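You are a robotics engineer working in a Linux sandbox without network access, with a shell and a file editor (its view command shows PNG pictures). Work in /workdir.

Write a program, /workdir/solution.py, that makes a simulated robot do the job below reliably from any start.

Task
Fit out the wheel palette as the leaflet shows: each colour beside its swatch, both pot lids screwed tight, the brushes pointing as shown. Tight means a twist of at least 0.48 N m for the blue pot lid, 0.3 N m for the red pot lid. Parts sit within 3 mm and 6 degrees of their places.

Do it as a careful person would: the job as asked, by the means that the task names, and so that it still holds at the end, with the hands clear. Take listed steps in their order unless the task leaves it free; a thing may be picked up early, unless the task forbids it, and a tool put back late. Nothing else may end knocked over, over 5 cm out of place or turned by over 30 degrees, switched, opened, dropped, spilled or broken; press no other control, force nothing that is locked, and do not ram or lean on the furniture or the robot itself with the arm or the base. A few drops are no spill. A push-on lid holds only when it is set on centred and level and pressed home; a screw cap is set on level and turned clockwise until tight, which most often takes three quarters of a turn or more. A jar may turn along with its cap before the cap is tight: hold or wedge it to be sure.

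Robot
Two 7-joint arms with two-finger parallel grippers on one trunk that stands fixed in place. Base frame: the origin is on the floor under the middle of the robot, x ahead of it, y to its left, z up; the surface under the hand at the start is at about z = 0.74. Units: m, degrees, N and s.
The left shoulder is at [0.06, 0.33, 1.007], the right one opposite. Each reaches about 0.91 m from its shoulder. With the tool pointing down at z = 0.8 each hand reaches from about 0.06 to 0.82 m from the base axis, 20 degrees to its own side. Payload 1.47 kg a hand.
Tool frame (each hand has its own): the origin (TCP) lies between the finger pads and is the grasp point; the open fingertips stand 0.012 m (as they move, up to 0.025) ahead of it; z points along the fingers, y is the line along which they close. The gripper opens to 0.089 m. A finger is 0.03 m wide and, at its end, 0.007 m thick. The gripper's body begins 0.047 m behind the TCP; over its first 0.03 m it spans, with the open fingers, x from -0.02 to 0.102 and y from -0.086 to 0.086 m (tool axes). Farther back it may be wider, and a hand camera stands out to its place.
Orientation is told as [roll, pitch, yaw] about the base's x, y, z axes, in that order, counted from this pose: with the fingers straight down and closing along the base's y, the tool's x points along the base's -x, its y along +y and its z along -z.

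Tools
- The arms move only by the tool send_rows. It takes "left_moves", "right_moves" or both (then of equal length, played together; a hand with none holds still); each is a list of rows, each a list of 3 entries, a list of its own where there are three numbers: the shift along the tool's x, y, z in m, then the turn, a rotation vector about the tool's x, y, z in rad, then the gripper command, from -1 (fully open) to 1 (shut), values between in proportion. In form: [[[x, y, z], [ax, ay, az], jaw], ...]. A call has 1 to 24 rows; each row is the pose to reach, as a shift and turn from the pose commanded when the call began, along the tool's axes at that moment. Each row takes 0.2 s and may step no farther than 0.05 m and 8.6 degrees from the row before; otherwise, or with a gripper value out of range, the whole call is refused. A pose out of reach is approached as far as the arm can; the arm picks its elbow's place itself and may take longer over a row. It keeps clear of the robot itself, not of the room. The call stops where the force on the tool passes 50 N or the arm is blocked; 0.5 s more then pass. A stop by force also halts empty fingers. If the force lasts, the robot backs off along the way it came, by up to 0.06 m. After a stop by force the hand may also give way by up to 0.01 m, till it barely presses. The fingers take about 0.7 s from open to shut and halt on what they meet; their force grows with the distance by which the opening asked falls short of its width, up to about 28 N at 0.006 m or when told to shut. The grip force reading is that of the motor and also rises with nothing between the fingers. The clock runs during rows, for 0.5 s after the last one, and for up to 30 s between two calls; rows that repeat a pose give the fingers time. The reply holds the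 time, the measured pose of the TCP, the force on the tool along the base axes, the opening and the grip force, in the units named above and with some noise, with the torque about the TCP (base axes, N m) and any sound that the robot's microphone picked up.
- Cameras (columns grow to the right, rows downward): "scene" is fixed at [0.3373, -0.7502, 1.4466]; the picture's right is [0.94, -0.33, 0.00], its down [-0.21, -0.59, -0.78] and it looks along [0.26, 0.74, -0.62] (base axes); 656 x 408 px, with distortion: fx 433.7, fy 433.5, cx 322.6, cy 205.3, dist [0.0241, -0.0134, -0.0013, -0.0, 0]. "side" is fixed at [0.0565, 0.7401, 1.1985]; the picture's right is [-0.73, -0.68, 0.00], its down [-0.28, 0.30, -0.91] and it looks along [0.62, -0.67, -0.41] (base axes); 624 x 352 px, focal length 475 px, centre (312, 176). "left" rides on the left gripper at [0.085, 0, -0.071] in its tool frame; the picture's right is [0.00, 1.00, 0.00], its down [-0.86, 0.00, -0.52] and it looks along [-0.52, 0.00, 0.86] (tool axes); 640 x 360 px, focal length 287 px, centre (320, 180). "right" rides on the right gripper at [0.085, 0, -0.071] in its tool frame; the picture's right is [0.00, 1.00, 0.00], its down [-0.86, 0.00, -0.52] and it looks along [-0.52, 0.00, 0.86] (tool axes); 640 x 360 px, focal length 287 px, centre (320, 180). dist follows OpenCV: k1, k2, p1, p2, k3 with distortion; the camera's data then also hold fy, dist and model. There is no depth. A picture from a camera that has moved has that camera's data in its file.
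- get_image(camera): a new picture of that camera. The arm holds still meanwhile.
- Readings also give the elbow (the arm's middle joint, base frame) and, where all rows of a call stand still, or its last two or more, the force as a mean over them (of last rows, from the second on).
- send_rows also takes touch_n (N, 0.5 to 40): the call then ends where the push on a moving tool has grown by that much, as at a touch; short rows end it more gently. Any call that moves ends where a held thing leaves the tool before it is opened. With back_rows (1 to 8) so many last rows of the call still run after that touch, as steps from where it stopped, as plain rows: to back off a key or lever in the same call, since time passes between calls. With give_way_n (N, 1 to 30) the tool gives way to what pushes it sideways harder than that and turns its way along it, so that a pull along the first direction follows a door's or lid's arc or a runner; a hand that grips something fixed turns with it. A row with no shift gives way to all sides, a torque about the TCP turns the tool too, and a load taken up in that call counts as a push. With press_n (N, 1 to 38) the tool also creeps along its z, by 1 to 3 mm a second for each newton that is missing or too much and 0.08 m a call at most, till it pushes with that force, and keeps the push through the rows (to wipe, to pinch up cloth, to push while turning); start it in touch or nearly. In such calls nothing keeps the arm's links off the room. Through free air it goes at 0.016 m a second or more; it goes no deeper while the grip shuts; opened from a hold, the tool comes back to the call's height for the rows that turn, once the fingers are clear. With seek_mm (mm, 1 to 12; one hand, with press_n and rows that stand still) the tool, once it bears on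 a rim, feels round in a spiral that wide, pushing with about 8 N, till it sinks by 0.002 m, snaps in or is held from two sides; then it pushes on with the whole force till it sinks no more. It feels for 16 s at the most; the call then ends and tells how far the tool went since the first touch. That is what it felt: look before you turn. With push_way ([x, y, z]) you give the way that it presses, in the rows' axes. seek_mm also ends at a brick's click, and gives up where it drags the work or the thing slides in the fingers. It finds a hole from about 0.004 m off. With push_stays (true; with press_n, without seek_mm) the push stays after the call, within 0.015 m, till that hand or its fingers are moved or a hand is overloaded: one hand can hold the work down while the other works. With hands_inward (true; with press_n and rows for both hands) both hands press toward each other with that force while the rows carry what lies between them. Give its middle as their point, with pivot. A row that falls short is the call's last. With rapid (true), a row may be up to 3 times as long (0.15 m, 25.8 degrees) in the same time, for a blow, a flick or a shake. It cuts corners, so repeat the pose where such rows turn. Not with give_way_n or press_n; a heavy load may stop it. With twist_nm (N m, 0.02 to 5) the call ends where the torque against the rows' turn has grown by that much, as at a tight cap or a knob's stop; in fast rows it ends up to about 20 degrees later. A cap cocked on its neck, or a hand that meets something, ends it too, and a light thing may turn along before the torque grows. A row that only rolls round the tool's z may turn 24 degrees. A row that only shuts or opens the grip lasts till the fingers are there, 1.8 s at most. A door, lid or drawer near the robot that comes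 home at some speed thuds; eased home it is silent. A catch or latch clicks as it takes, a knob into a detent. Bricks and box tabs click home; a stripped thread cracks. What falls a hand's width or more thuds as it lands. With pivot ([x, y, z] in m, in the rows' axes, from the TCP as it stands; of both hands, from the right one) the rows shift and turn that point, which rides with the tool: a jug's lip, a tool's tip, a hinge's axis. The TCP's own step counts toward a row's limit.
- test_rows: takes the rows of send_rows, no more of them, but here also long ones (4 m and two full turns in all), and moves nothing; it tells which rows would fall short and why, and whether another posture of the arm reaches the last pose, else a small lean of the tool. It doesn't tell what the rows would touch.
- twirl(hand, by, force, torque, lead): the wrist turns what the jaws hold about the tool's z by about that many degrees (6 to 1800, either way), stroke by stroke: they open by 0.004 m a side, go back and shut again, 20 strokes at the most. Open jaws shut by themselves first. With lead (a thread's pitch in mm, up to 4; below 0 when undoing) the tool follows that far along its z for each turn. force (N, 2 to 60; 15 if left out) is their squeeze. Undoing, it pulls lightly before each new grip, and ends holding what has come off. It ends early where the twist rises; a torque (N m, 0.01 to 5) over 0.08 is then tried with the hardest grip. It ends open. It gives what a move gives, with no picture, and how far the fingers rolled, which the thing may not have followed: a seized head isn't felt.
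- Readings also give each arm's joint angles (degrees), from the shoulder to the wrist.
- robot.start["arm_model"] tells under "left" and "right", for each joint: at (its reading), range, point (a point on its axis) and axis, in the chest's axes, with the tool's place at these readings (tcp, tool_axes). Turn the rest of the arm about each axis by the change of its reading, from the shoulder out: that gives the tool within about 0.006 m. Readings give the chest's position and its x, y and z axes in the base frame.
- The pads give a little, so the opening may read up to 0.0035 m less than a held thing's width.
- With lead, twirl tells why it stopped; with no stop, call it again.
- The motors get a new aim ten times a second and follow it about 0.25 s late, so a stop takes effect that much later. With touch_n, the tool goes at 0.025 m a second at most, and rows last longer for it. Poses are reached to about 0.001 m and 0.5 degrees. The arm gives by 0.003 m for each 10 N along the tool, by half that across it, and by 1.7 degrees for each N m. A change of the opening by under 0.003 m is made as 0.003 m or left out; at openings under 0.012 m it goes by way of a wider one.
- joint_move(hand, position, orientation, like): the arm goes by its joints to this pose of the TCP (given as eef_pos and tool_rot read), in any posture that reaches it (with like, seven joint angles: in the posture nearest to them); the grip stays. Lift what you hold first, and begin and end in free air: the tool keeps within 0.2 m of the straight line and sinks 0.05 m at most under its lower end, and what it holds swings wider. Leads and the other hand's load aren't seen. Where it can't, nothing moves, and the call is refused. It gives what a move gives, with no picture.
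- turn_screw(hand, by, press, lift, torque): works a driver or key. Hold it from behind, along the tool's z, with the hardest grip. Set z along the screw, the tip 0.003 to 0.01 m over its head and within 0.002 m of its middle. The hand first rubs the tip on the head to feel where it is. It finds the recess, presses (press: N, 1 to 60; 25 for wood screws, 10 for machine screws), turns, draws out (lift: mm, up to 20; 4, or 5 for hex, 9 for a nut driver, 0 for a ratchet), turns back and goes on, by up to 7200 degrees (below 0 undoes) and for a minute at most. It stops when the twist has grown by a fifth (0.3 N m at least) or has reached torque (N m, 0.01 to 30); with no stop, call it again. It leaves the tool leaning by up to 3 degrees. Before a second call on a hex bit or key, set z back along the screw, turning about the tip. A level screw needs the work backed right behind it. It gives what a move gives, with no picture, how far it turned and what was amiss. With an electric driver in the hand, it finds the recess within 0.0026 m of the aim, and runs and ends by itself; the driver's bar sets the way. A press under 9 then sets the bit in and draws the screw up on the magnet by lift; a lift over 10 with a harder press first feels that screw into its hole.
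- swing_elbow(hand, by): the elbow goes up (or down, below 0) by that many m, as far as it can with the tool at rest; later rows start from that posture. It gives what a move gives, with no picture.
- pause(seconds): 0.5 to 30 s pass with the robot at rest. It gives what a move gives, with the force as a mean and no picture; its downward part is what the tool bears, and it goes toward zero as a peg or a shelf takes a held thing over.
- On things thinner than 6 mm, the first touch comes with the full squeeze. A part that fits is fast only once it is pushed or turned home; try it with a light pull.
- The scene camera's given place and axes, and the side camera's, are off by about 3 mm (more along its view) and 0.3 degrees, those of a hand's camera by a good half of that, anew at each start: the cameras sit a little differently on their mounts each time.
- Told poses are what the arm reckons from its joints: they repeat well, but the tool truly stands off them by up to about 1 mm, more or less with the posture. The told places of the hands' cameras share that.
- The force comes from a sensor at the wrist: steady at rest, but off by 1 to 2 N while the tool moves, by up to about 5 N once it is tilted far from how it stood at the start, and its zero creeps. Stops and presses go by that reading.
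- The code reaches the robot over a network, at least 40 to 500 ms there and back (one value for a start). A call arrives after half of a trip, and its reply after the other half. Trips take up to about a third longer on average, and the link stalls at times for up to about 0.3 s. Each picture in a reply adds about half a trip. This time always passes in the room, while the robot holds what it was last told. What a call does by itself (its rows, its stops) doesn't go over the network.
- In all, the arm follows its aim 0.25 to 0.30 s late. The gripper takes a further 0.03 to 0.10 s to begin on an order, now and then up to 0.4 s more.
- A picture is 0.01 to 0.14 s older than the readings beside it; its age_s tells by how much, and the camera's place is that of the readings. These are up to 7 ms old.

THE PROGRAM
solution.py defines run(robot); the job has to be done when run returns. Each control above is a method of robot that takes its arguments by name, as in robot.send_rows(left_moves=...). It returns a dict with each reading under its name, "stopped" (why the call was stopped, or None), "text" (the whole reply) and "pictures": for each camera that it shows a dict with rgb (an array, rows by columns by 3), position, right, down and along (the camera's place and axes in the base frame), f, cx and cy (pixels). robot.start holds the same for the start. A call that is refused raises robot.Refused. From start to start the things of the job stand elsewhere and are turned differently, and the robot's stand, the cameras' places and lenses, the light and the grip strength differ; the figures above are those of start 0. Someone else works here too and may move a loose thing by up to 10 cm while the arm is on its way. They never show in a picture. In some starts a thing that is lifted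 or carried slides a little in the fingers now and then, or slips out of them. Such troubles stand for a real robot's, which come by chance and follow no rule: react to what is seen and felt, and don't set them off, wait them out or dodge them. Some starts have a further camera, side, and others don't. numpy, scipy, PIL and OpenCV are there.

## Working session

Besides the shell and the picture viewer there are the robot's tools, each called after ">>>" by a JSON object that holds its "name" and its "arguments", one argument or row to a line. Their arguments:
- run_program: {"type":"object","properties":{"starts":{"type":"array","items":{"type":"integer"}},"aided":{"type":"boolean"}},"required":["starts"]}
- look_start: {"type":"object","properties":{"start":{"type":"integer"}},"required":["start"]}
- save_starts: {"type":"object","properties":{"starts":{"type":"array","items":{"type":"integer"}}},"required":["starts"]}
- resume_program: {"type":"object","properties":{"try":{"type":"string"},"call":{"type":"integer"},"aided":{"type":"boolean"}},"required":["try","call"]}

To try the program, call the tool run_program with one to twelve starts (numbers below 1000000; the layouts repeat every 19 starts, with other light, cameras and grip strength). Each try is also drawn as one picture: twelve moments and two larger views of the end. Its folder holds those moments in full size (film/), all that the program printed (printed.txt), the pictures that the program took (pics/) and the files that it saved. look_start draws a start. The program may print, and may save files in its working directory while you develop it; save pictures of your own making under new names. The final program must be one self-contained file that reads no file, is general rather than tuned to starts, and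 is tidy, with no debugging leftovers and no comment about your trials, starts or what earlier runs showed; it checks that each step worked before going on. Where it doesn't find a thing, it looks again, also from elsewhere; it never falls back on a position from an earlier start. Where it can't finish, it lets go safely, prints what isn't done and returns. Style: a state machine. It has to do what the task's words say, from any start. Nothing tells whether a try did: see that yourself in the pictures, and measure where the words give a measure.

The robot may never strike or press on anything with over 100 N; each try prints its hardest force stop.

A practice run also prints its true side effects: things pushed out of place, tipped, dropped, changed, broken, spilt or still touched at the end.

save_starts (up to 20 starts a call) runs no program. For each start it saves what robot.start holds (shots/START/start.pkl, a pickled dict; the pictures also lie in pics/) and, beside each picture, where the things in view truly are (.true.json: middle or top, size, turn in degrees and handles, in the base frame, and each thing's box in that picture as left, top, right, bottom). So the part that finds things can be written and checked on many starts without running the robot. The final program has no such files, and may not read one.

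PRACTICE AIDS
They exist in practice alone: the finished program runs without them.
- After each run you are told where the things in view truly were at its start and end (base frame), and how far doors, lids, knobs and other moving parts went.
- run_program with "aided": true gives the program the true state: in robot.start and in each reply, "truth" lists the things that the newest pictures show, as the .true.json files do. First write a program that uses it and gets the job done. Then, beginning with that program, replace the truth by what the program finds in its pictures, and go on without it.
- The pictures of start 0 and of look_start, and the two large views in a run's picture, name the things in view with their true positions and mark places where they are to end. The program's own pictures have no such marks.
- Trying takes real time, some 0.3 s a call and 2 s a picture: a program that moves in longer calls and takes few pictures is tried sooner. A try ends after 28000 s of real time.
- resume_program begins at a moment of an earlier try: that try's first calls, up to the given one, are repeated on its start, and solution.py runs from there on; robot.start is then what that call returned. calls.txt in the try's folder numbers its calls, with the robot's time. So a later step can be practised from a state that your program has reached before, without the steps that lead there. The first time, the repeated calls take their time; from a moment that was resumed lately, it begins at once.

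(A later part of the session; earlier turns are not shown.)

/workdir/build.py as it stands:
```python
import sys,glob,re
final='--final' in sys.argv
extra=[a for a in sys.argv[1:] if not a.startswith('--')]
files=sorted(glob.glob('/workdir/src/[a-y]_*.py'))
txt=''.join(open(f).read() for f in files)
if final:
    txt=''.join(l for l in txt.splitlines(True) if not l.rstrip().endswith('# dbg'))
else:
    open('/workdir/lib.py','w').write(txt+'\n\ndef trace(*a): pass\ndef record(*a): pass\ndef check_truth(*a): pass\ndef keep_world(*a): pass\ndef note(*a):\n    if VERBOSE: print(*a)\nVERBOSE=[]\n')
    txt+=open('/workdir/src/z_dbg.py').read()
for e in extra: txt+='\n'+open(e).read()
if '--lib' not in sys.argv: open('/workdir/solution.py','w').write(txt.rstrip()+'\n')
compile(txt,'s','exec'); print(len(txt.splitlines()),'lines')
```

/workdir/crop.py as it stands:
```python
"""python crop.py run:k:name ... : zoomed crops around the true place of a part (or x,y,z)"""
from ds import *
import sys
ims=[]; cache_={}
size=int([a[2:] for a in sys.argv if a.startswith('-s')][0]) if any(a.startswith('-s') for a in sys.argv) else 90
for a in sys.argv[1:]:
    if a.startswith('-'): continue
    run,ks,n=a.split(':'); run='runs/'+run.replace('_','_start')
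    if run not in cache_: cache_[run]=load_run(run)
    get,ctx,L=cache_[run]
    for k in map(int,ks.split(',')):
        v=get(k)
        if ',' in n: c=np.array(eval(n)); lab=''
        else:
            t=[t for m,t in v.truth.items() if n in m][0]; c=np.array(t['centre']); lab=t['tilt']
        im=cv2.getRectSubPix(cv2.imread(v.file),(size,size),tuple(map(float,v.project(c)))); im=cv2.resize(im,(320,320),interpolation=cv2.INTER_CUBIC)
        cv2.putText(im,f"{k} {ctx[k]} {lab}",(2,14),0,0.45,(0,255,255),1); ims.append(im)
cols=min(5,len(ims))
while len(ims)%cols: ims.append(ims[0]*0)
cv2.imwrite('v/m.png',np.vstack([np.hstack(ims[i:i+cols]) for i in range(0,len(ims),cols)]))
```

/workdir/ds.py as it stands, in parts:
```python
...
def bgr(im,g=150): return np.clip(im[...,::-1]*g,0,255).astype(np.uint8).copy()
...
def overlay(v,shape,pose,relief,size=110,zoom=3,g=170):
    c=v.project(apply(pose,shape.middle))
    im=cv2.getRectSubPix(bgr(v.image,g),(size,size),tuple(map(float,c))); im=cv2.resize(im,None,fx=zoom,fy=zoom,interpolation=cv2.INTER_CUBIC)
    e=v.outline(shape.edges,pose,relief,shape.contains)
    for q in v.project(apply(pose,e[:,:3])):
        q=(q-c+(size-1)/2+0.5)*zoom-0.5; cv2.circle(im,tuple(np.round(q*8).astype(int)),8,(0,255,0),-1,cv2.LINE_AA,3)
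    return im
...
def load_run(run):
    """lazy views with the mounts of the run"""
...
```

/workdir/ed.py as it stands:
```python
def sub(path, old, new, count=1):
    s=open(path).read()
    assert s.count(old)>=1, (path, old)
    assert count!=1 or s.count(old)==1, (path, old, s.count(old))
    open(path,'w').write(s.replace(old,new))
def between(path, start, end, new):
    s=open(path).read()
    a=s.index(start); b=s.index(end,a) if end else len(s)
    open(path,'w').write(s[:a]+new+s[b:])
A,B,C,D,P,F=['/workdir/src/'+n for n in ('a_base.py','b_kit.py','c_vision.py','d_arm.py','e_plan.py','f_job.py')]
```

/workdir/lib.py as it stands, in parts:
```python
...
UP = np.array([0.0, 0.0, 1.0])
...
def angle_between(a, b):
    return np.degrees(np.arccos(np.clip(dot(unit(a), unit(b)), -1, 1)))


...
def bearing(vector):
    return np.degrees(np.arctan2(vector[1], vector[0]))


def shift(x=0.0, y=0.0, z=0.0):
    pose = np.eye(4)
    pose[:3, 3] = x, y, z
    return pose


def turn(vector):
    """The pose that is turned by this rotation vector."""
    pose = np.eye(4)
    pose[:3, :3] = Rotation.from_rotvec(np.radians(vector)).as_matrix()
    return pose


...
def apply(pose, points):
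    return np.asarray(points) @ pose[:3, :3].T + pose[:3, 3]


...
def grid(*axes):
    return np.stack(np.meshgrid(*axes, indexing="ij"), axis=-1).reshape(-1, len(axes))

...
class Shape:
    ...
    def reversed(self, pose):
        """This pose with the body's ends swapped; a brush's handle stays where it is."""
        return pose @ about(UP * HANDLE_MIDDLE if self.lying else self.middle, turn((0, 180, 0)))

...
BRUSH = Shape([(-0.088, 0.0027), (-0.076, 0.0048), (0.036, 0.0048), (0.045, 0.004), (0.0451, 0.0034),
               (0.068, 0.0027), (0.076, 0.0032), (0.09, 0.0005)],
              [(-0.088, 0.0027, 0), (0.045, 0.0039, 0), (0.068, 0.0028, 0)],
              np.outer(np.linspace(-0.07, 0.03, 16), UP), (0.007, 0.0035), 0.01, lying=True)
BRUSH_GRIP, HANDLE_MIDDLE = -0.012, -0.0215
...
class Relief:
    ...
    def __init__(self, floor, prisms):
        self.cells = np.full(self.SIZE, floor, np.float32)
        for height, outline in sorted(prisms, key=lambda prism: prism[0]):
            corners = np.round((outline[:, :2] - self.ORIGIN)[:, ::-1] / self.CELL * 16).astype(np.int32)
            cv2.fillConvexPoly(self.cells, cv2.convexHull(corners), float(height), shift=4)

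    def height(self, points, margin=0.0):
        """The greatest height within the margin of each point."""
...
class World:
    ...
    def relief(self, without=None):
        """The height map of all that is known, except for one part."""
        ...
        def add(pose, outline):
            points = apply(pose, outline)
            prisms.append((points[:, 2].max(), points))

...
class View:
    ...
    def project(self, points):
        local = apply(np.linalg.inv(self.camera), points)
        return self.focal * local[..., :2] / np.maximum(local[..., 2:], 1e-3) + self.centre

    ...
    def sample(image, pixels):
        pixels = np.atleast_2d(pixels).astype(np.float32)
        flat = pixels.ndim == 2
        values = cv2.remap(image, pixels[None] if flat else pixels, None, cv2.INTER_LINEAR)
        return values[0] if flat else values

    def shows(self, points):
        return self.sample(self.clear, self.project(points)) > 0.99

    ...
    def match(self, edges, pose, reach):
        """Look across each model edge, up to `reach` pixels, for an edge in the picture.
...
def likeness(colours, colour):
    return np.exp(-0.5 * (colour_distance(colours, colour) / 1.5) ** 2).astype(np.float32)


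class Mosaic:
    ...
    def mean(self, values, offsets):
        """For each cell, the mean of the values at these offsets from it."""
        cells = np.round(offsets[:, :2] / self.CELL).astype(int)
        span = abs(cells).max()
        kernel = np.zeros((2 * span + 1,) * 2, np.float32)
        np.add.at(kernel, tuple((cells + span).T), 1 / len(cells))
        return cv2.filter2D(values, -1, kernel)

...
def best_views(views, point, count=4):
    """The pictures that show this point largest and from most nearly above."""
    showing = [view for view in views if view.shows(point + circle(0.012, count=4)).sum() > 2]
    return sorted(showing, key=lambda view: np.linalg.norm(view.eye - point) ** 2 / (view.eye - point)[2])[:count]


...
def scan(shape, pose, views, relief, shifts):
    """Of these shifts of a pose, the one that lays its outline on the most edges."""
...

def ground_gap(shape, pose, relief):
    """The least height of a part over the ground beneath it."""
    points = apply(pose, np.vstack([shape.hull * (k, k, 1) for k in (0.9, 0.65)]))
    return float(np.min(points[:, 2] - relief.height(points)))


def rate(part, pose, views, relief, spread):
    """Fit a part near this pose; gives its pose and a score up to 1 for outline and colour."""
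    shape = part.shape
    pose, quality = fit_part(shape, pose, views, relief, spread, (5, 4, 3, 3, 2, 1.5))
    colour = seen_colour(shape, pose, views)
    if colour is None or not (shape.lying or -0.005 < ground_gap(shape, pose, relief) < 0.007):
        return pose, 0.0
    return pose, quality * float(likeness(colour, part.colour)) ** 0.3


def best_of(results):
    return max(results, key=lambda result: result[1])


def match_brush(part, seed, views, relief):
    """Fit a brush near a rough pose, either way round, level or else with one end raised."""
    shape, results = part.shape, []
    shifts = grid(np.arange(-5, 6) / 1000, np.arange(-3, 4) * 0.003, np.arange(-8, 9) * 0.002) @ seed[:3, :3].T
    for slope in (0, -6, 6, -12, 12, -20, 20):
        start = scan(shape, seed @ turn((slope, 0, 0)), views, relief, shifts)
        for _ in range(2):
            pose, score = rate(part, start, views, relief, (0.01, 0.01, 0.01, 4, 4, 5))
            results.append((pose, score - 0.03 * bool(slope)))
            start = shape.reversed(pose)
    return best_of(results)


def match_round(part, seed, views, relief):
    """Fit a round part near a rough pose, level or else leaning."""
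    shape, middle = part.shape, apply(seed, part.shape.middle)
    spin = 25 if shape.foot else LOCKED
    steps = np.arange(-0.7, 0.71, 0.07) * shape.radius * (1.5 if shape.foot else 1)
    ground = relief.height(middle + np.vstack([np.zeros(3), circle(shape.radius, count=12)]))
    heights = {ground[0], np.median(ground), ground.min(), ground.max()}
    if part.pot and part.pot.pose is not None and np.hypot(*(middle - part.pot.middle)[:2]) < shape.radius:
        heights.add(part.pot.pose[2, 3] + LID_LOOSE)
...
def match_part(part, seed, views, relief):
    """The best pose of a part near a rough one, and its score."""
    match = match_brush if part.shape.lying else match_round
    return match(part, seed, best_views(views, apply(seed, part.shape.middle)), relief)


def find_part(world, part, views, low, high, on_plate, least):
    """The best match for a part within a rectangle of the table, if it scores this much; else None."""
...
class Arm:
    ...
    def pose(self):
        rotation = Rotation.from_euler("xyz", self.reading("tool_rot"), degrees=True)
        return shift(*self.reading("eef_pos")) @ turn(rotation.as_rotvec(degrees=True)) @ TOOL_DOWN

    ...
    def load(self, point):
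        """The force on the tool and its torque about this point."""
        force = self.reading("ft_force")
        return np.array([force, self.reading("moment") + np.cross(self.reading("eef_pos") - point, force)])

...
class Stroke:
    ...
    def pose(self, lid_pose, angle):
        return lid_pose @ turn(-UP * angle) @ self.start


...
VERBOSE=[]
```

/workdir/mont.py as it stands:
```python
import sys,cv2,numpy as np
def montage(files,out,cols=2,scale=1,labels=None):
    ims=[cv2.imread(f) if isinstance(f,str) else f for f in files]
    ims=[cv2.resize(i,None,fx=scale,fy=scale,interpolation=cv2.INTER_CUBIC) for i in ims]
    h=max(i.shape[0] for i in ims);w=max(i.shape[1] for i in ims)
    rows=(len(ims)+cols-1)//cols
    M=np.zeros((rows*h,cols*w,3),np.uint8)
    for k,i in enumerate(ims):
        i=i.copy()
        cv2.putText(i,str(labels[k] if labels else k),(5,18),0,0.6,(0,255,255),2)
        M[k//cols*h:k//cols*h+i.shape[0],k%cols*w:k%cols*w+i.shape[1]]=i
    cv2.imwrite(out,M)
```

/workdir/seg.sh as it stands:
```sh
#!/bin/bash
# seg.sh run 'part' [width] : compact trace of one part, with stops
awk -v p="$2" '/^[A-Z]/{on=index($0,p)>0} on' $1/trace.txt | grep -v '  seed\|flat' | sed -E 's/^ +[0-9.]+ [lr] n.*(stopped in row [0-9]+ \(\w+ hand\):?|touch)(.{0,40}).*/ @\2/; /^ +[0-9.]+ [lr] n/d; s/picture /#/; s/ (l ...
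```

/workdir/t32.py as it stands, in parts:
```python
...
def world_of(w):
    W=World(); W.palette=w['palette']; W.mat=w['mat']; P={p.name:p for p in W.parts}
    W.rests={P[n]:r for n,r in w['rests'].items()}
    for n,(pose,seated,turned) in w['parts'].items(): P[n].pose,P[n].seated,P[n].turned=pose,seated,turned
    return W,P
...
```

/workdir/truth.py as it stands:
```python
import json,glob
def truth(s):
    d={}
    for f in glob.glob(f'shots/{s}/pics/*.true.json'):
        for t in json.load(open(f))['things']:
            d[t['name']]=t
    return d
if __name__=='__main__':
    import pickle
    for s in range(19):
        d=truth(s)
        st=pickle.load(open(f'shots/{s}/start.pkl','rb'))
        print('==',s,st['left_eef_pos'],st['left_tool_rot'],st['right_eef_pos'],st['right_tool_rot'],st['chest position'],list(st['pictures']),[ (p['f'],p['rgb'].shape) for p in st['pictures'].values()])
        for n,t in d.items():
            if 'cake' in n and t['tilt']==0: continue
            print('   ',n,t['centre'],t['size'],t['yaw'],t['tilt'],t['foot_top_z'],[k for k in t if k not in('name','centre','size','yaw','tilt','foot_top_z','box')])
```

```bash
cd /workdir; export OMP_NUM_THREADS=1 OPENBLAS_NUM_THREADS=1; cat ds.py; cat pics.py; python - <<'E'
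from ds import *
ims=[]
for run,ks in (('022_start8',(181,182,183)),('022_start17',(116,117,118)),('022_start18',(147,148,149))):
    get,ctx,L=load_run('runs/'+run)
    ims.append(np.hstack([cv2.imread(get(k).file) for k in ks]))
cv2.imwrite('v/m.png',np.vstack(ims))
E
```

```text
import pickle,glob,cv2,numpy as np
from lib import *
from truth import truth
np.set_printoptions(precision=4,suppress=True,linewidth=200)
RUNS={int(r.split('start')[1]):r for r in glob.glob('runs/01[01]_start*')}
def views_of(run,idx=None,lenses=None):
    rec=pickle.load(open(run+'/views.pkl','rb'))
    f=sorted([x for x in glob.glob(run+'/pics/*.png') if '/000_' not in x],key=lambda x:int(x.split('/')[-1].split('_')[0]))
    lenses=lenses or {'left':Lens(),'right':Lens()}
    out=[]
    for k in (range(len(rec)) if idx is None else idx):
        r=rec[k]; p=dict(r['cam'],rgb=cv2.imread(f[k])[:,:,::-1].copy())
        v=View(p,lenses[r['side']],r['pose'],r['width']); v.k=k; v.side=r['side']; out.append(v)
    return out
def bgr(im,g=150): return np.clip(im[...,::-1]*g,0,255).astype(np.uint8).copy()
def yaw(p): return np.degrees(np.arctan2(p[1,0],p[0,0]))
def overlay(v,shape,pose,relief,size=110,zoom=3,g=170):
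    c=v.project(apply(pose,shape.middle))
    im=cv2.getRectSubPix(bgr(v.image,g),(size,size),tuple(map(float,c))); im=cv2.resize(im,None,fx=zoom,fy=zoom,interpolation=cv2.INTER_CUBIC)
    e=v.outline(shape.edges,pose,relief,shape.contains)
    for q in v.project(apply(pose,e[:,:3])):
        q=(q-c+(size-1)/2+0.5)*zoom-0.5; cv2.circle(im,tuple(np.round(q*8).astype(int)),8,(0,255,0),-1,cv2.LINE_AA,3)
    return im
def setup(s):
    pal,mat,ls=pickle.load(open(f'v/cal{s}.pkl','rb'))
    V=views_of(RUNS[s],lenses=dict(left=ls[0],right=ls[1])); W=World(); W.palette=pal; W.mat=mat
    return V,W,truth(s),{p.name:p for p in W.parts}
import re
def load_run(run):
    """lazy views with the mounts of the run"""
    rec=pickle.load(open(run+'/views.pkl','rb'))
    f=sorted([x for x in glob.glob(run+'/pics/*.png') if '/000_' not in x],key=lambda x:int(x.split('/')[-1].split('_')[0]))
    lenses={'left':Lens(),'right':Lens()}
    for r in rec: lenses[r['side']].mount=r['mount']
    def get(k):
        r=rec[k]; p=dict(r['cam'],rgb=cv2.imread(f[k])[:,:,::-1].copy())
        v=View(p,lenses[r['side']],r['pose'],r['width']); v.k=k; v.side=r['side']; v.truth=r.get('truth'); v.file=f[k]; v.width=r['width']; return v
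    for side in lenses:
        get([k for k,r in enumerate(rec) if r['side']==side][0])
    ctx={}; st=''
    for l in open(run+'/trace.txt'):
        if l[:1].isupper(): st=l.strip()
        m=re.match(r'\s+picture (\d+)',l)
        if m: ctx[int(m.group(1))]=st
    return get,ctx,lenses
"""python pics.py run 'regex' [first] [count] [cols] [scale]: montage of the program's pictures by state"""
from ds import *
import sys
from mont import montage
run,pat=sys.argv[1:3]; first,count,cols,scale=(sys.argv[3:]+['0','4','2','1'][len(sys.argv)-3:])
get,ctx,L=load_run(run)
ks=[k for k,c in ctx.items() if re.search(pat,c)][int(first):][:int(count)]
montage([get(k).file for k in ks],'v/m.png',cols=int(cols),scale=float(scale),labels=[f'{k} {ctx[k]}' for k in ks])
```

View /workdir/v/m.png

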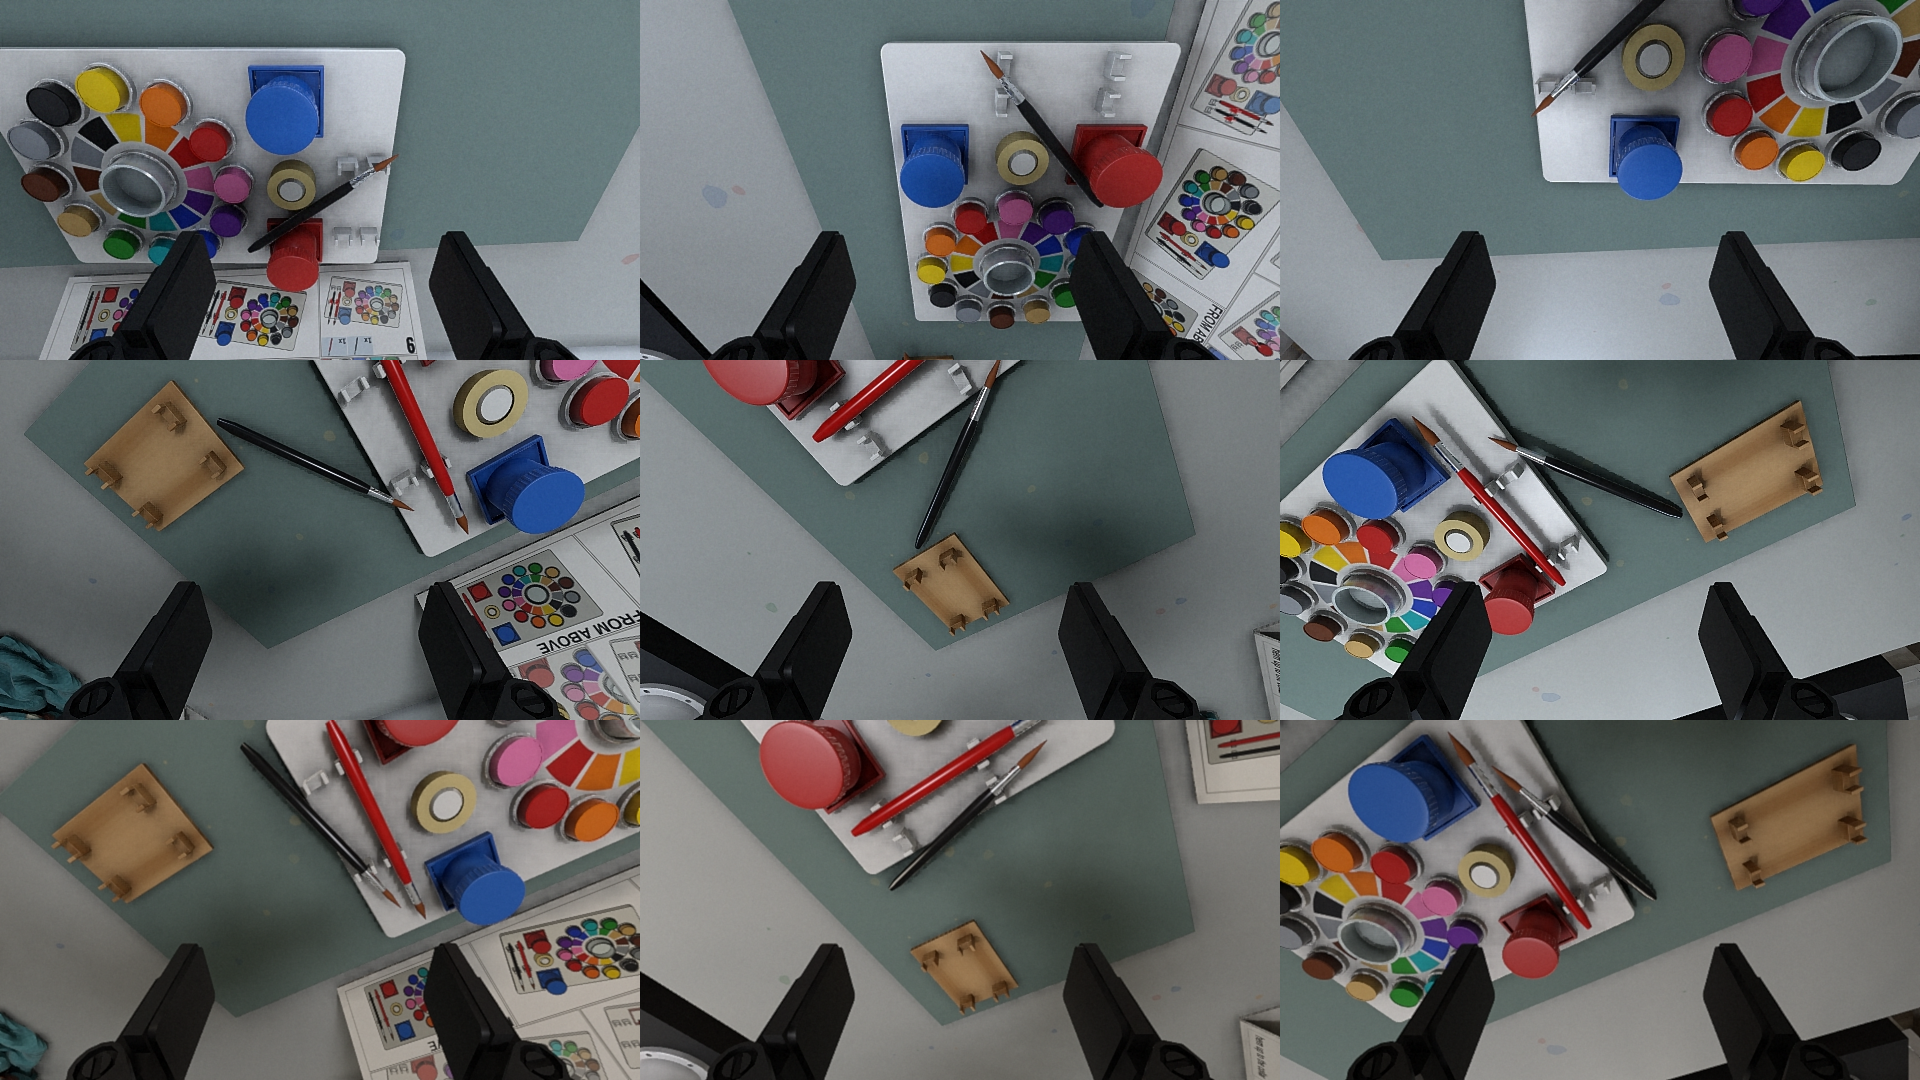

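```bash
cd /workdir; export OMP_NUM_THREADS=1 OPENBLAS_NUM_THREADS=1; ./seg.sh runs/022_start4 'teal cake' 200 | head -8; echo; ./seg.sh runs/022_start13 'mixing cup' 200 | head -12; echo; ./seg.sh runs/022_start6 'brush' 200 | head -40; python crop.py 022_4:68,69,70,95,96:teal -s130
```

```text
APPROACH| #51| sight .74 -.3 .2 .6| TRUTH .5 .3 . t 0 0| plan left 1 .1 0 0
DROP 4 7
SEARCH| #52| #53| #54| pal .81 .4 .1 -.03| found .5822 -.1102 .7777 96 .58 0
SEARCH| #55| #56| #57| pal .81 -.3 -.1 .15| found .5819 -.1114 .7773 90 .73 0
SEARCH| #58| #59| #60| pal .82 -.1 -.1 -.08| found .5819 -.1115 .7768 91 .72 0
SEARCH| #61| #62| #63| pal .81 -. -.1 .02| found .5818 -.1116 .7772 91 .72 0
APPROACH| #64| sight .72 -.4 .2 .4| TRUTH .6 -.5 .3 t 90 90
SEARCH| #65| #66| #67| pal .83 -.2 -.1 -.03| found .5816 -.1116 .7767 90 .75 0

APPROACH| #78| sight .75 .1 .6 .4| TRUTH -.5 .2 -.1 t 0 0| plan right 1 .0 0 0
DROP 8 10
SEARCH| #79| #80| #81| pal .85 .3 -.4 .02| found .7376 .0139 .7721 51 .64 0
APPROACH| #82| sight .4 .6 -.1 3.3| TRUTH 109.9 155.2 -17.2 t 52 25| plan left 0 21.5 13 24
SEARCH| #83| #84| #85| pal .86 -.7 -.2 .02| found .9099 .1501 .7707 99 .62 0
SEARCH| #86| #87| #88| found 1.0152 .0069 .7666 91 .55 0
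SEARCH| #89| #90| #91| found 1.0266 .0984 .7708 91 .8 0
SEARCH| #92| #93| #94| found 1.0039 .0056 .7705 89 .59 0
SEARCH| #95| #96| #97| found 1.0126 -.1031 .7712 98 .58 0
SEARCH| #98| #99| #100| pal .83 .2 -. -.01| found 1.0199 .0268 .7662 94 .61 0
SEARCH| #101| #102| #103| found 1.0107 -.1017 .7709 88 .64 0
SEARCH| #104| #105| #106| pal .83 -.1 -.1 .03| found 1.0069 .0287 .7708 91 .72 0

APPROACH red| #100| sight red .68 -.2 .1 1.0| plan right 1 .3 0 0
DROP red 8 14
SEARCH red| #101| #102| #103| pal .82 -. -.4 -.15| sight black .71 -.2 .2 .9| found red .5973 -.1675 .7655 8 .53 0
APPROACH red| #104| sight red .31 . .2 1.6
SEARCH red| #105| #106| #107| pal .84 -. -.3 -.01| sight black .76 -.3 -.1 .8| found red .6184 -.165 .7389 6 .86 0
SEARCH red| #108| #109| #110| pal .84 -. .1 .05| sight black .74 -.3 -.1 .8| found red .62 -.1653 .7328 6 .89 0
SEARCH red| #111| #112| #113| pal .85 -. .2 -.01| sight black .74 -.4 -. .9| found red .6183 -.1652 .7234 18 .85 0
SEARCH red| #114| #115| #116| pal .84 -. -.2 .01| sight black .75 -.3 . .7| found red .5956 -.1748 .7319 12 .77 0
SEARCH red| #117| #118| #119| pal .83 -.2 -.2 -.06| sight black .77 -.5 -.1 .7| found red .5958 -.1743 .7334 11 .76 0
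APPROACH black| #120| sight black .65 -.3 .1 .7| plan right 1 .3 0 0
DROP black 0 14
SEARCH black| #121| #122| #123| sight red .52 .5 .2 4.4| found red .5932 -.1667 .7696 12 .58 0| found black .5506 -.2851 .7713 0 .69 0
SEARCH black| #124| #125| #126| sight red .71 -.3 .2 .9| found black .5505 -.2851 .7712 0 .69 0
SEARCH black| #127| #128| #129| sight red .73 -.1 .3 .9| found black .5506 -.285 .7711 0 .69 0
SEARCH black| #130| #131| #132| sight red .73 -.2 .4 .9| found black .5505 -.2851 .771 0 .7 0
SEARCH black| #133| #134| #135| sight red .73 -. .3 .9| found black .5506 -.285 .7712 0 .69 0
SEARCH black| #136| #137| #138| sight red .72 -.2 .4 .9| found black .5506 -.285 .7712 0 .68 0
APPROACH red| #139| sight red .66 -.3 -.4 1.5| plan right 1 2.6 6 10
ALIGN red| #140| held .61 .8 -.2 . | recess None .15| pal .81 .3 . -.01
SEAT red| @ the force on the tool changed by as muc| gap -.3 -.2 . -. 
CHECK red| #141| pal .8 . .2 .0| sight red .67 .6 .6 1.5
APPROACH black| #142| sight black .65 .2 .2 .7| plan right 1 1.5 0 0
ALIGN black| #143| held .75 -. -. -.| recess None .15| pal .71 -. -.3 -.01
SEAT black| @ the force on the tool changed by as muc| gap .0 -.3 .3 -.2
CHECK black| #144| pal .69 .2 -. .01| sight black .69 . .1 .1
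INSPECT black| #145| #146| #147| pal .89 -.1 .4 .13| sight red .74 -.1 -.4 .5| sight black .76 -.1 -.6 1.3
FINISH black|
```

View /workdir/v/m.png

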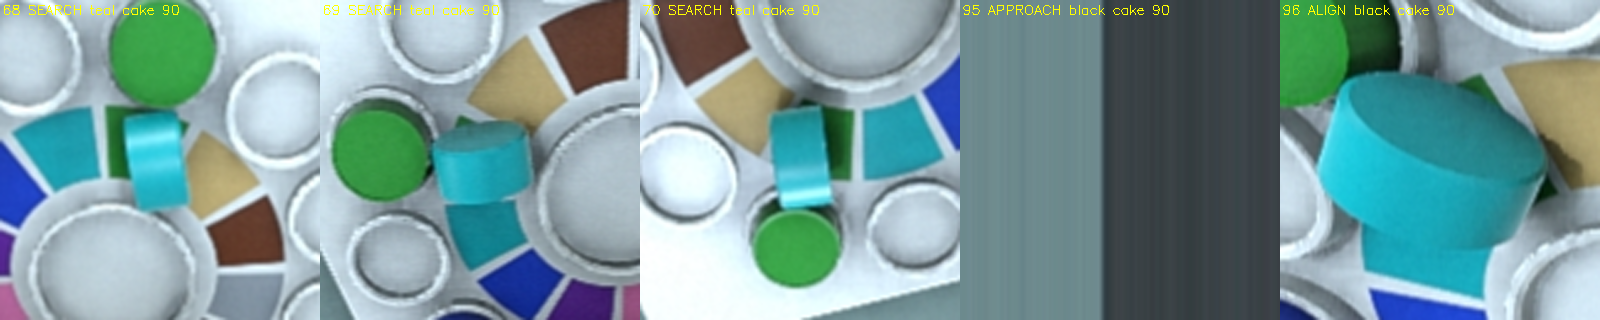

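```bash
cd /workdir; export OMP_NUM_THREADS=1 OPENBLAS_NUM_THREADS=1; python - <<'E'
from ed import *
between(C,'def ground_gap','def rate','''def grounded(shape, pose, relief):
    """Whether a part with this pose is neither sunk into the ground nor afloat; a brush may lie on a rest."""
    points = apply(pose, shape.skin if shape.lying else np.vstack([shape.hull * (k, k, 1) for k in (0.9, 0.65)]))
    gaps = points[:, 2] - relief.height(points)
    return np.percentile(gaps, 25) > 0.002 if shape.lying else -0.005 < gaps.min() < 0.007


''')
sub(C,'not (shape.lying or -0.005 < ground_gap(shape, pose, relief) < 0.007)','not grounded(shape, pose, relief)')
E
python build.py --lib
cat > t35.py <<'E'
"""offline brush searches of earlier runs"""
from ds import *
from t32 import world_of
import lib,sys,time
ims=[]
for run in sorted(sum((glob.glob(f'runs/{a}*') for a in sys.argv[2:]),[])):
    try: WS=pickle.load(open(run+'/worlds.pkl','rb'))
    except FileNotFoundError: continue
    get,ctx,L=load_run(run); n={}
    for i,w in enumerate(WS):
        name=ctx[w['last']-1].split(' ',1)[1]
        if not w['on_plate'] or 'brush' not in name or w['count']>6 or ctx[w['last']-1].startswith('INSP'): continue
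        n[name]=n.get(name,0)+1
        if n[name]>int(sys.argv[1]): continue
        W,P=world_of(w); p=P[name]; p.pose=None
        V=[get(k) for k in range(w['last']-w['count'],w['last'])]
        t=time.time(); pose=find_part(W,p,V,w['low'],w['high'],True,0.4)
        print(run[5:],i,name,None if pose is None else (apply(pose,BRUSH.middle),round(float(np.degrees(np.arcsin(pose[2,2])))),round(bearing(pose[:3,2])),round(p.score,2)),round(time.time()-t),flush=True)
        if pose is not None and n[name]==1: ims.append(cv2.resize(overlay(best_views(V,pose[:3,3])[0],BRUSH,pose,W.relief(without=p),220,2),(380,380)))
while len(ims)%5: ims.append(ims[0]*0)
cv2.imwrite('v/m.png',np.vstack([np.hstack(ims[i:i+5]) for i in range(0,len(ims),5)]))
E
python t35.py 4 022
```

```text
1859 linesTraceback (most recent call last):
  File "/workdir/t35.py", line 11, in <module>
    name=ctx[w['last']-1].split(' ',1)[1]
         ~~~~~~~~~~~~~~~~~~~~~~~~~~~~~^^^
IndexError: list index out of range
```

```bash
cd /workdir; export OMP_NUM_THREADS=1 OPENBLAS_NUM_THREADS=1; sed -i "s/name=ctx\[w\['last'\]-1\].split(' ',1)\[1\]/name=ctx[w['last']-1].split(' ',1)[-1]/" t35.py; python t35.py 4 022
```

```text
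022_start13 25 red brush (array([ 0.5903, -0.2755,  0.7703]), 13, 26, 0.62) 3
022_start17 8 red brush (array([ 0.6637, -0.1767,  0.7792]), 0, 0, 0.71) 2
022_start17 9 black brush (array([ 0.6125, -0.2788,  0.7528]), -7, -146, 0.55) 4
022_start17 10 black brush (array([ 0.6136, -0.2819,  0.7531]), -9, -148, 0.44) 4
022_start17 11 black brush (array([ 0.6527, -0.2592,  0.7502]), 0, 31, 0.53) 4
022_start17 12 black brush (array([ 0.6493, -0.2538,  0.7583]), 4, 33, 0.56) 4
022_start18 15 red brush (array([ 0.6654, -0.2211,  0.769 ]), 6, 11, 0.45) 3
022_start18 16 red brush (array([ 0.6467, -0.2221,  0.7732]), 15, 15, 0.59) 3
022_start18 17 red brush (array([ 0.617 , -0.2304,  0.7638]), -17, -165, 0.45) 3
022_start18 18 black brush (array([ 0.6618, -0.2127,  0.7664]), 2, 13, 0.43) 4
022_start18 19 black brush (array([ 0.6515, -0.217 ,  0.7763]), 16, 15, 0.43) 4
022_start18 20 black brush (array([ 0.6252, -0.2244,  0.7685]), -20, -165, 0.41) 4
022_start18 21 black brush (array([ 0.6567, -0.2129,  0.7701]), 14, 16, 0.49) 4
022_start4 29 red brush (array([ 0.5679, -0.3813,  0.763 ]), 8, 30, 0.62) 4
022_start4 30 black brush (array([ 0.5472, -0.487 ,  0.7721]), -6, 82, 0.69) 1
022_start6 8 red brush (array([ 0.5973, -0.1675,  0.7655]), 8, 23, 0.53) 3
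022_start6 9 red brush (array([ 0.5724, -0.1789,  0.7701]), -19, -156, 0.45) 3
022_start6 10 red brush (array([ 0.5932, -0.1671,  0.7701]), 13, 25, 0.63) 3
022_start6 11 red brush (array([ 0.5931, -0.1671,  0.77  ]), 13, 25, 0.63) 3
022_start6 14 black brush (array([ 0.5506, -0.2851,  0.7713]), 0, 90, 0.69) 1
022_start6 15 black brush (array([ 0.5505, -0.2851,  0.7712]), 0, 90, 0.69) 1
022_start6 16 black brush (array([ 0.5506, -0.285 ,  0.7711]), 0, 90, 0.69) 1
022_start6 17 black brush (array([ 0.5505, -0.2851,  0.771 ]), 0, 90, 0.7) 1
022_start8 21 black brush (array([0.6752, 0.0548, 0.7799]), 4, 127, 0.61) 4
022_start8 22 black brush (array([0.6751, 0.0548, 0.7797]), 4, 127, 0.64) 4
022_start8 23 black brush (array([0.675 , 0.0548, 0.7802]), 5, 127, 0.6) 3
022_start8 24 black brush (array([0.6751, 0.0547, 0.7798]), 4, 127, 0.69) 2
022_start8 27 red brush (array([ 0.5048, -0.3439,  0.7711]), 0, 90, 0.66) 1
022_start8 28 red brush (array([ 0.5047, -0.3441,  0.7714]), 0, 90, 0.64) 4
022_start8 29 red brush (array([ 0.5047, -0.3441,  0.7713]), 0, 90, 0.65) 1
022_start8 30 red brush (array([ 0.5046, -0.3441,  0.7709]), 0, 90, 0.64) 4
```

View /workdir/v/m.png

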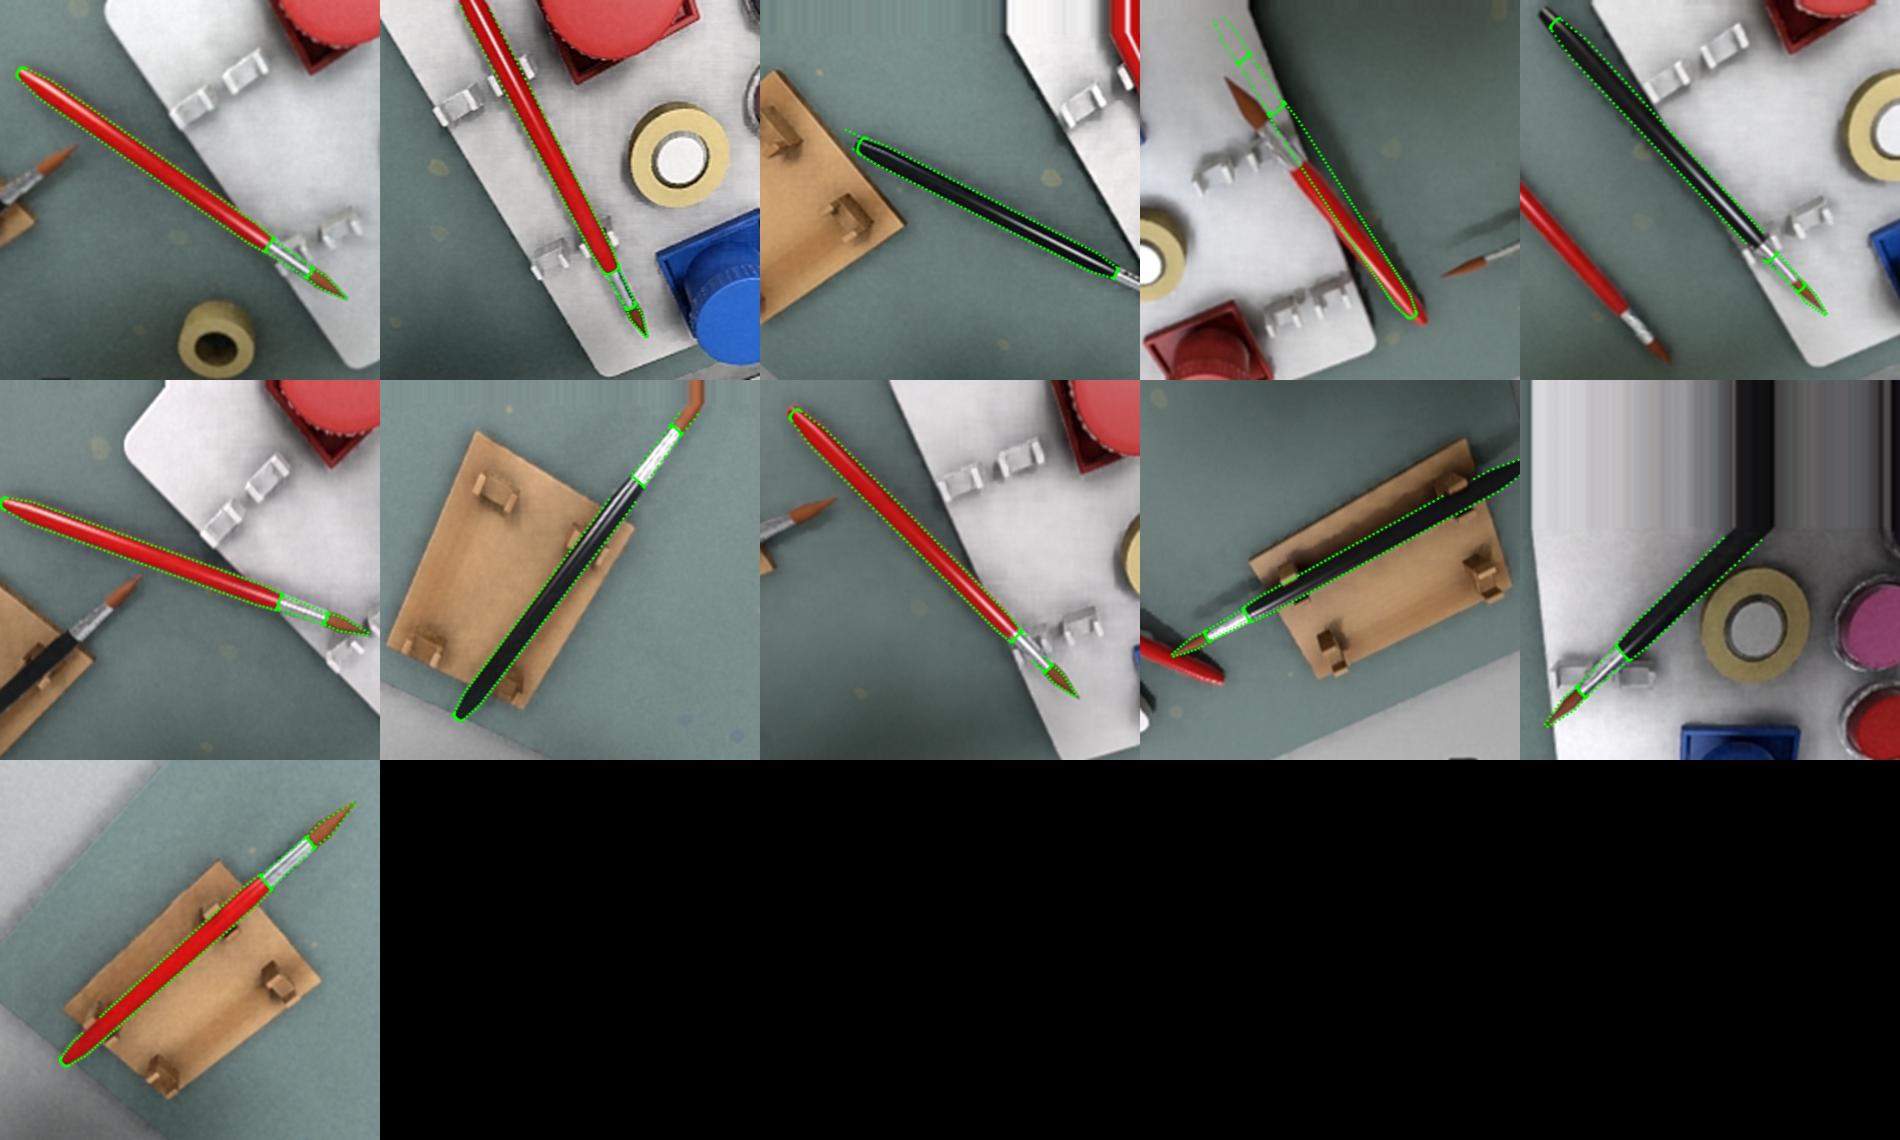

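```bash
cd /workdir; export OMP_NUM_THREADS=1 OPENBLAS_NUM_THREADS=1; cp -r src old/src_v6; python - <<'E'
from ed import *
between(C,'def match_brush','def match_round','''def along_handle(part, seed, views, floor):
    """The pose near a rough one, level or sloping, along which all pictures show a bar of the handle's colour."""
    frame = shift(*apply(seed, UP * HANDLE_MIDDLE)[:2], floor) @ turn(UP * bearing(seed[:3, 2]))
    shares, cells = np.linspace(0, 1, 11), grid(np.arange(25), np.arange(30))
    points = apply(frame, grid(0.1 * shares - 0.05, 0.002 * np.arange(-12, 13), 0.002 * np.arange(30)))
    likes = [np.where(view.shows(points), likeness(view.sample(view.image, view.project(points)), part.colour), 0.3)
             for view in views]
    volume = gaussian_filter(np.exp(np.log(np.add(likes, 0.03)).mean(axis=0)).reshape(11, 25, 30), (0, 1, 1))
    volume -= np.maximum(np.roll(volume, 6, axis=1), np.roll(volume, -6, axis=1)) / 2
    total = sum(section[tuple(np.round((1 - share) * cells[:, None] + share * cells).astype(int).T)].T
                for share, section in zip(shares, volume))
    first, last = points.reshape(11, -1, 3)[(0, -1), np.unravel_index(total.argmax(), total.shape)]
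    way = turn(UP * (bearing(last - first) - 90)) @ turn((-angle_between(last - first, UP), 0, 0))
    return shift(*(first + last) / 2) @ way @ shift(z=-HANDLE_MIDDLE)


def match_brush(part, seed, views, relief):
    """Fit a brush near a rough pose, either way round."""
    shape, line = part.shape, along_handle(part, seed, views, relief.floor)
    shifts = grid(np.arange(-2, 3), np.arange(-2, 3), np.arange(-30, 31)) / 1000
    starts = [scan(shape, pose, views, relief, shifts @ pose[:3, :3].T) for pose in (line, shape.reversed(line))]
    return best_of(rate(part, start, views, relief, (0.01, 0.01, 0.01, 4, 4, 5)) for start in starts)


''')
sub(B,'        self.cells = np.full(self.SIZE, floor, np.float32)','        self.floor, self.cells = floor, np.full(self.SIZE, floor, np.float32)')
sub(C,'''    match = match_brush if part.shape.lying else match_round
    return match(part, seed, best_views(views, apply(seed, part.shape.middle)), relief)''','''    match, showing = match_brush if part.shape.lying else match_round, best_views(views, apply(seed, part.shape.middle))
    return match(part, seed, showing, relief) if showing else (seed, 0.0)''')
E
python build.py --lib; python t35.py 4 022
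```

```text
1870 lines
022_start13 25 red brush (array([ 0.5903, -0.2755,  0.7704]), 13, 26, 0.65) 1
022_start17 8 red brush (array([ 0.6637, -0.1767,  0.7792]), 0, 0, 0.71) 1
022_start17 9 black brush (array([ 0.6309, -0.2671,  0.7546]), -15, -144, 0.48) 2
022_start17 10 black brush (array([ 0.6739, -0.2458,  0.7512]), -11, 30, 0.43) 2
022_start17 11 black brush (array([ 0.6527, -0.2592,  0.7503]), 0, 31, 0.52) 2
022_start17 12 black brush (array([ 0.6493, -0.2538,  0.7583]), 4, 33, 0.59) 2
022_start18 15 red brush (array([ 0.6465, -0.2222,  0.7729]), 15, 15, 0.63) 2
022_start18 16 red brush (array([ 0.6467, -0.2221,  0.7732]), 15, 15, 0.62) 2
022_start18 17 red brush (array([ 0.6467, -0.2222,  0.773 ]), 15, 15, 0.62) 2
022_start18 18 black brush None 2
022_start18 19 black brush None 2
022_start18 20 black brush None 2
022_start18 21 black brush (array([ 0.6099, -0.227 ,  0.7562]), -16, -163, 0.58) 2
022_start4 29 red brush (array([ 0.5679, -0.3813,  0.763 ]), 8, 30, 0.65) 2
022_start4 30 black brush (array([ 0.5472, -0.487 ,  0.7721]), -5, 82, 0.71) 1
022_start6 8 red brush (array([ 0.5932, -0.1672,  0.7705]), 13, 25, 0.68) 1
022_start6 9 red brush (array([ 0.5932, -0.167 ,  0.7698]), 13, 25, 0.65) 2
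022_start6 10 red brush (array([ 0.5932, -0.1671,  0.7701]), 13, 25, 0.66) 2
022_start6 11 red brush (array([ 0.5931, -0.1671,  0.77  ]), 13, 25, 0.66) 1
022_start6 14 black brush (array([ 0.5506, -0.2851,  0.7713]), 0, 90, 0.69) 1
022_start6 15 black brush (array([ 0.5505, -0.2851,  0.7712]), 0, 90, 0.69) 1
022_start6 16 black brush (array([ 0.5506, -0.285 ,  0.7711]), 0, 90, 0.69) 1
022_start6 17 black brush (array([ 0.5505, -0.2851,  0.771 ]), 0, 90, 0.69) 1
022_start8 21 black brush (array([0.6752, 0.0548, 0.7799]), 4, 127, 0.61) 2
022_start8 22 black brush (array([0.6751, 0.0548, 0.7798]), 4, 127, 0.63) 2
022_start8 23 black brush (array([0.675 , 0.0548, 0.7803]), 5, 127, 0.6) 2
022_start8 24 black brush (array([0.6751, 0.0547, 0.7798]), 4, 127, 0.72) 1
022_start8 27 red brush (array([ 0.5048, -0.3439,  0.7711]), 0, 90, 0.66) 1
022_start8 28 red brush (array([ 0.5048, -0.344 ,  0.7708]), 0, 90, 0.62) 2
022_start8 29 red brush (array([ 0.5047, -0.3441,  0.771 ]), 0, 90, 0.65) 2
022_start8 30 red brush (array([ 0.5047, -0.344 ,  0.7704]), 0, 90, 0.62) 2
```

```bash
cd /workdir; export OMP_NUM_THREADS=1 OPENBLAS_NUM_THREADS=1; cat > t36.py <<'E'
from ds import *
from t32 import world_of
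import lib
ims=[]; lib.VERBOSE.append(1)
for run,i in (('runs/022_start17',9),('runs/022_start18',18)):
    WS=pickle.load(open(run+'/worlds.pkl','rb')); get,ctx,L=load_run(run); w=WS[i]
    W,P=world_of(w); p=P['black brush']; p.pose=None
    V=[get(k) for k in range(w['last']-w['count'],w['last'])]
    find_part(W,p,V,w['low'],w['high'],True,0.4)
    ims.append(np.hstack([bgr(np.dstack([likeness(v.image,p.colour),v.image[...,1]*.4,v.image[...,2]*.4]),255) for v in V]))
cv2.imwrite('v/m.png',cv2.resize(np.vstack(ims),None,fx=.8,fy=.8))
E
python t36.py
```

```text
   seed black brush [ 0.613 -0.275  0.772] [ 0.6317 -0.2666  0.7548] 15 0.48
   seed black brush [ 0.64  -0.26   0.772] [ 0.6129 -0.2802  0.7528] 2 0.36
   seed black brush [ 0.613 -0.265  0.786] [ 0.6143 -0.2786  0.7508] 13 0.0
   seed black brush [ 0.704 -0.225  0.786] [ 0.6887 -0.2203  0.7615] 0 0.23
   seed black brush [ 0.607 -0.284  0.751] [ 0.6224 -0.2777  0.7403] 2 0.0
   seed black brush [ 0.641 -0.263  0.751] [ 0.6232 -0.2798  0.738 ] 0 0.0
   seed black brush [ 0.605 -0.227  0.772] [ 0.6333 -0.2255  0.7453] 3 0.0
   seed black brush [ 0.664 -0.219  0.772] [ 0.6375 -0.2221  0.7387] 13 0.0
   seed black brush [ 0.607 -0.221  0.786] [ 0.6375 -0.2276  0.7503] 3 0.0
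   seed black brush [ 0.638 -0.348  0.786] [ 0.6224 -0.3718  0.7512] 1 0.0
   seed black brush [ 0.607 -0.231  0.751] [ 0.6374 -0.2275  0.7504] 3 0.0
   seed black brush [ 0.62  -0.348  0.751] [ 0.6225 -0.3715  0.7515] 1 0.0
```

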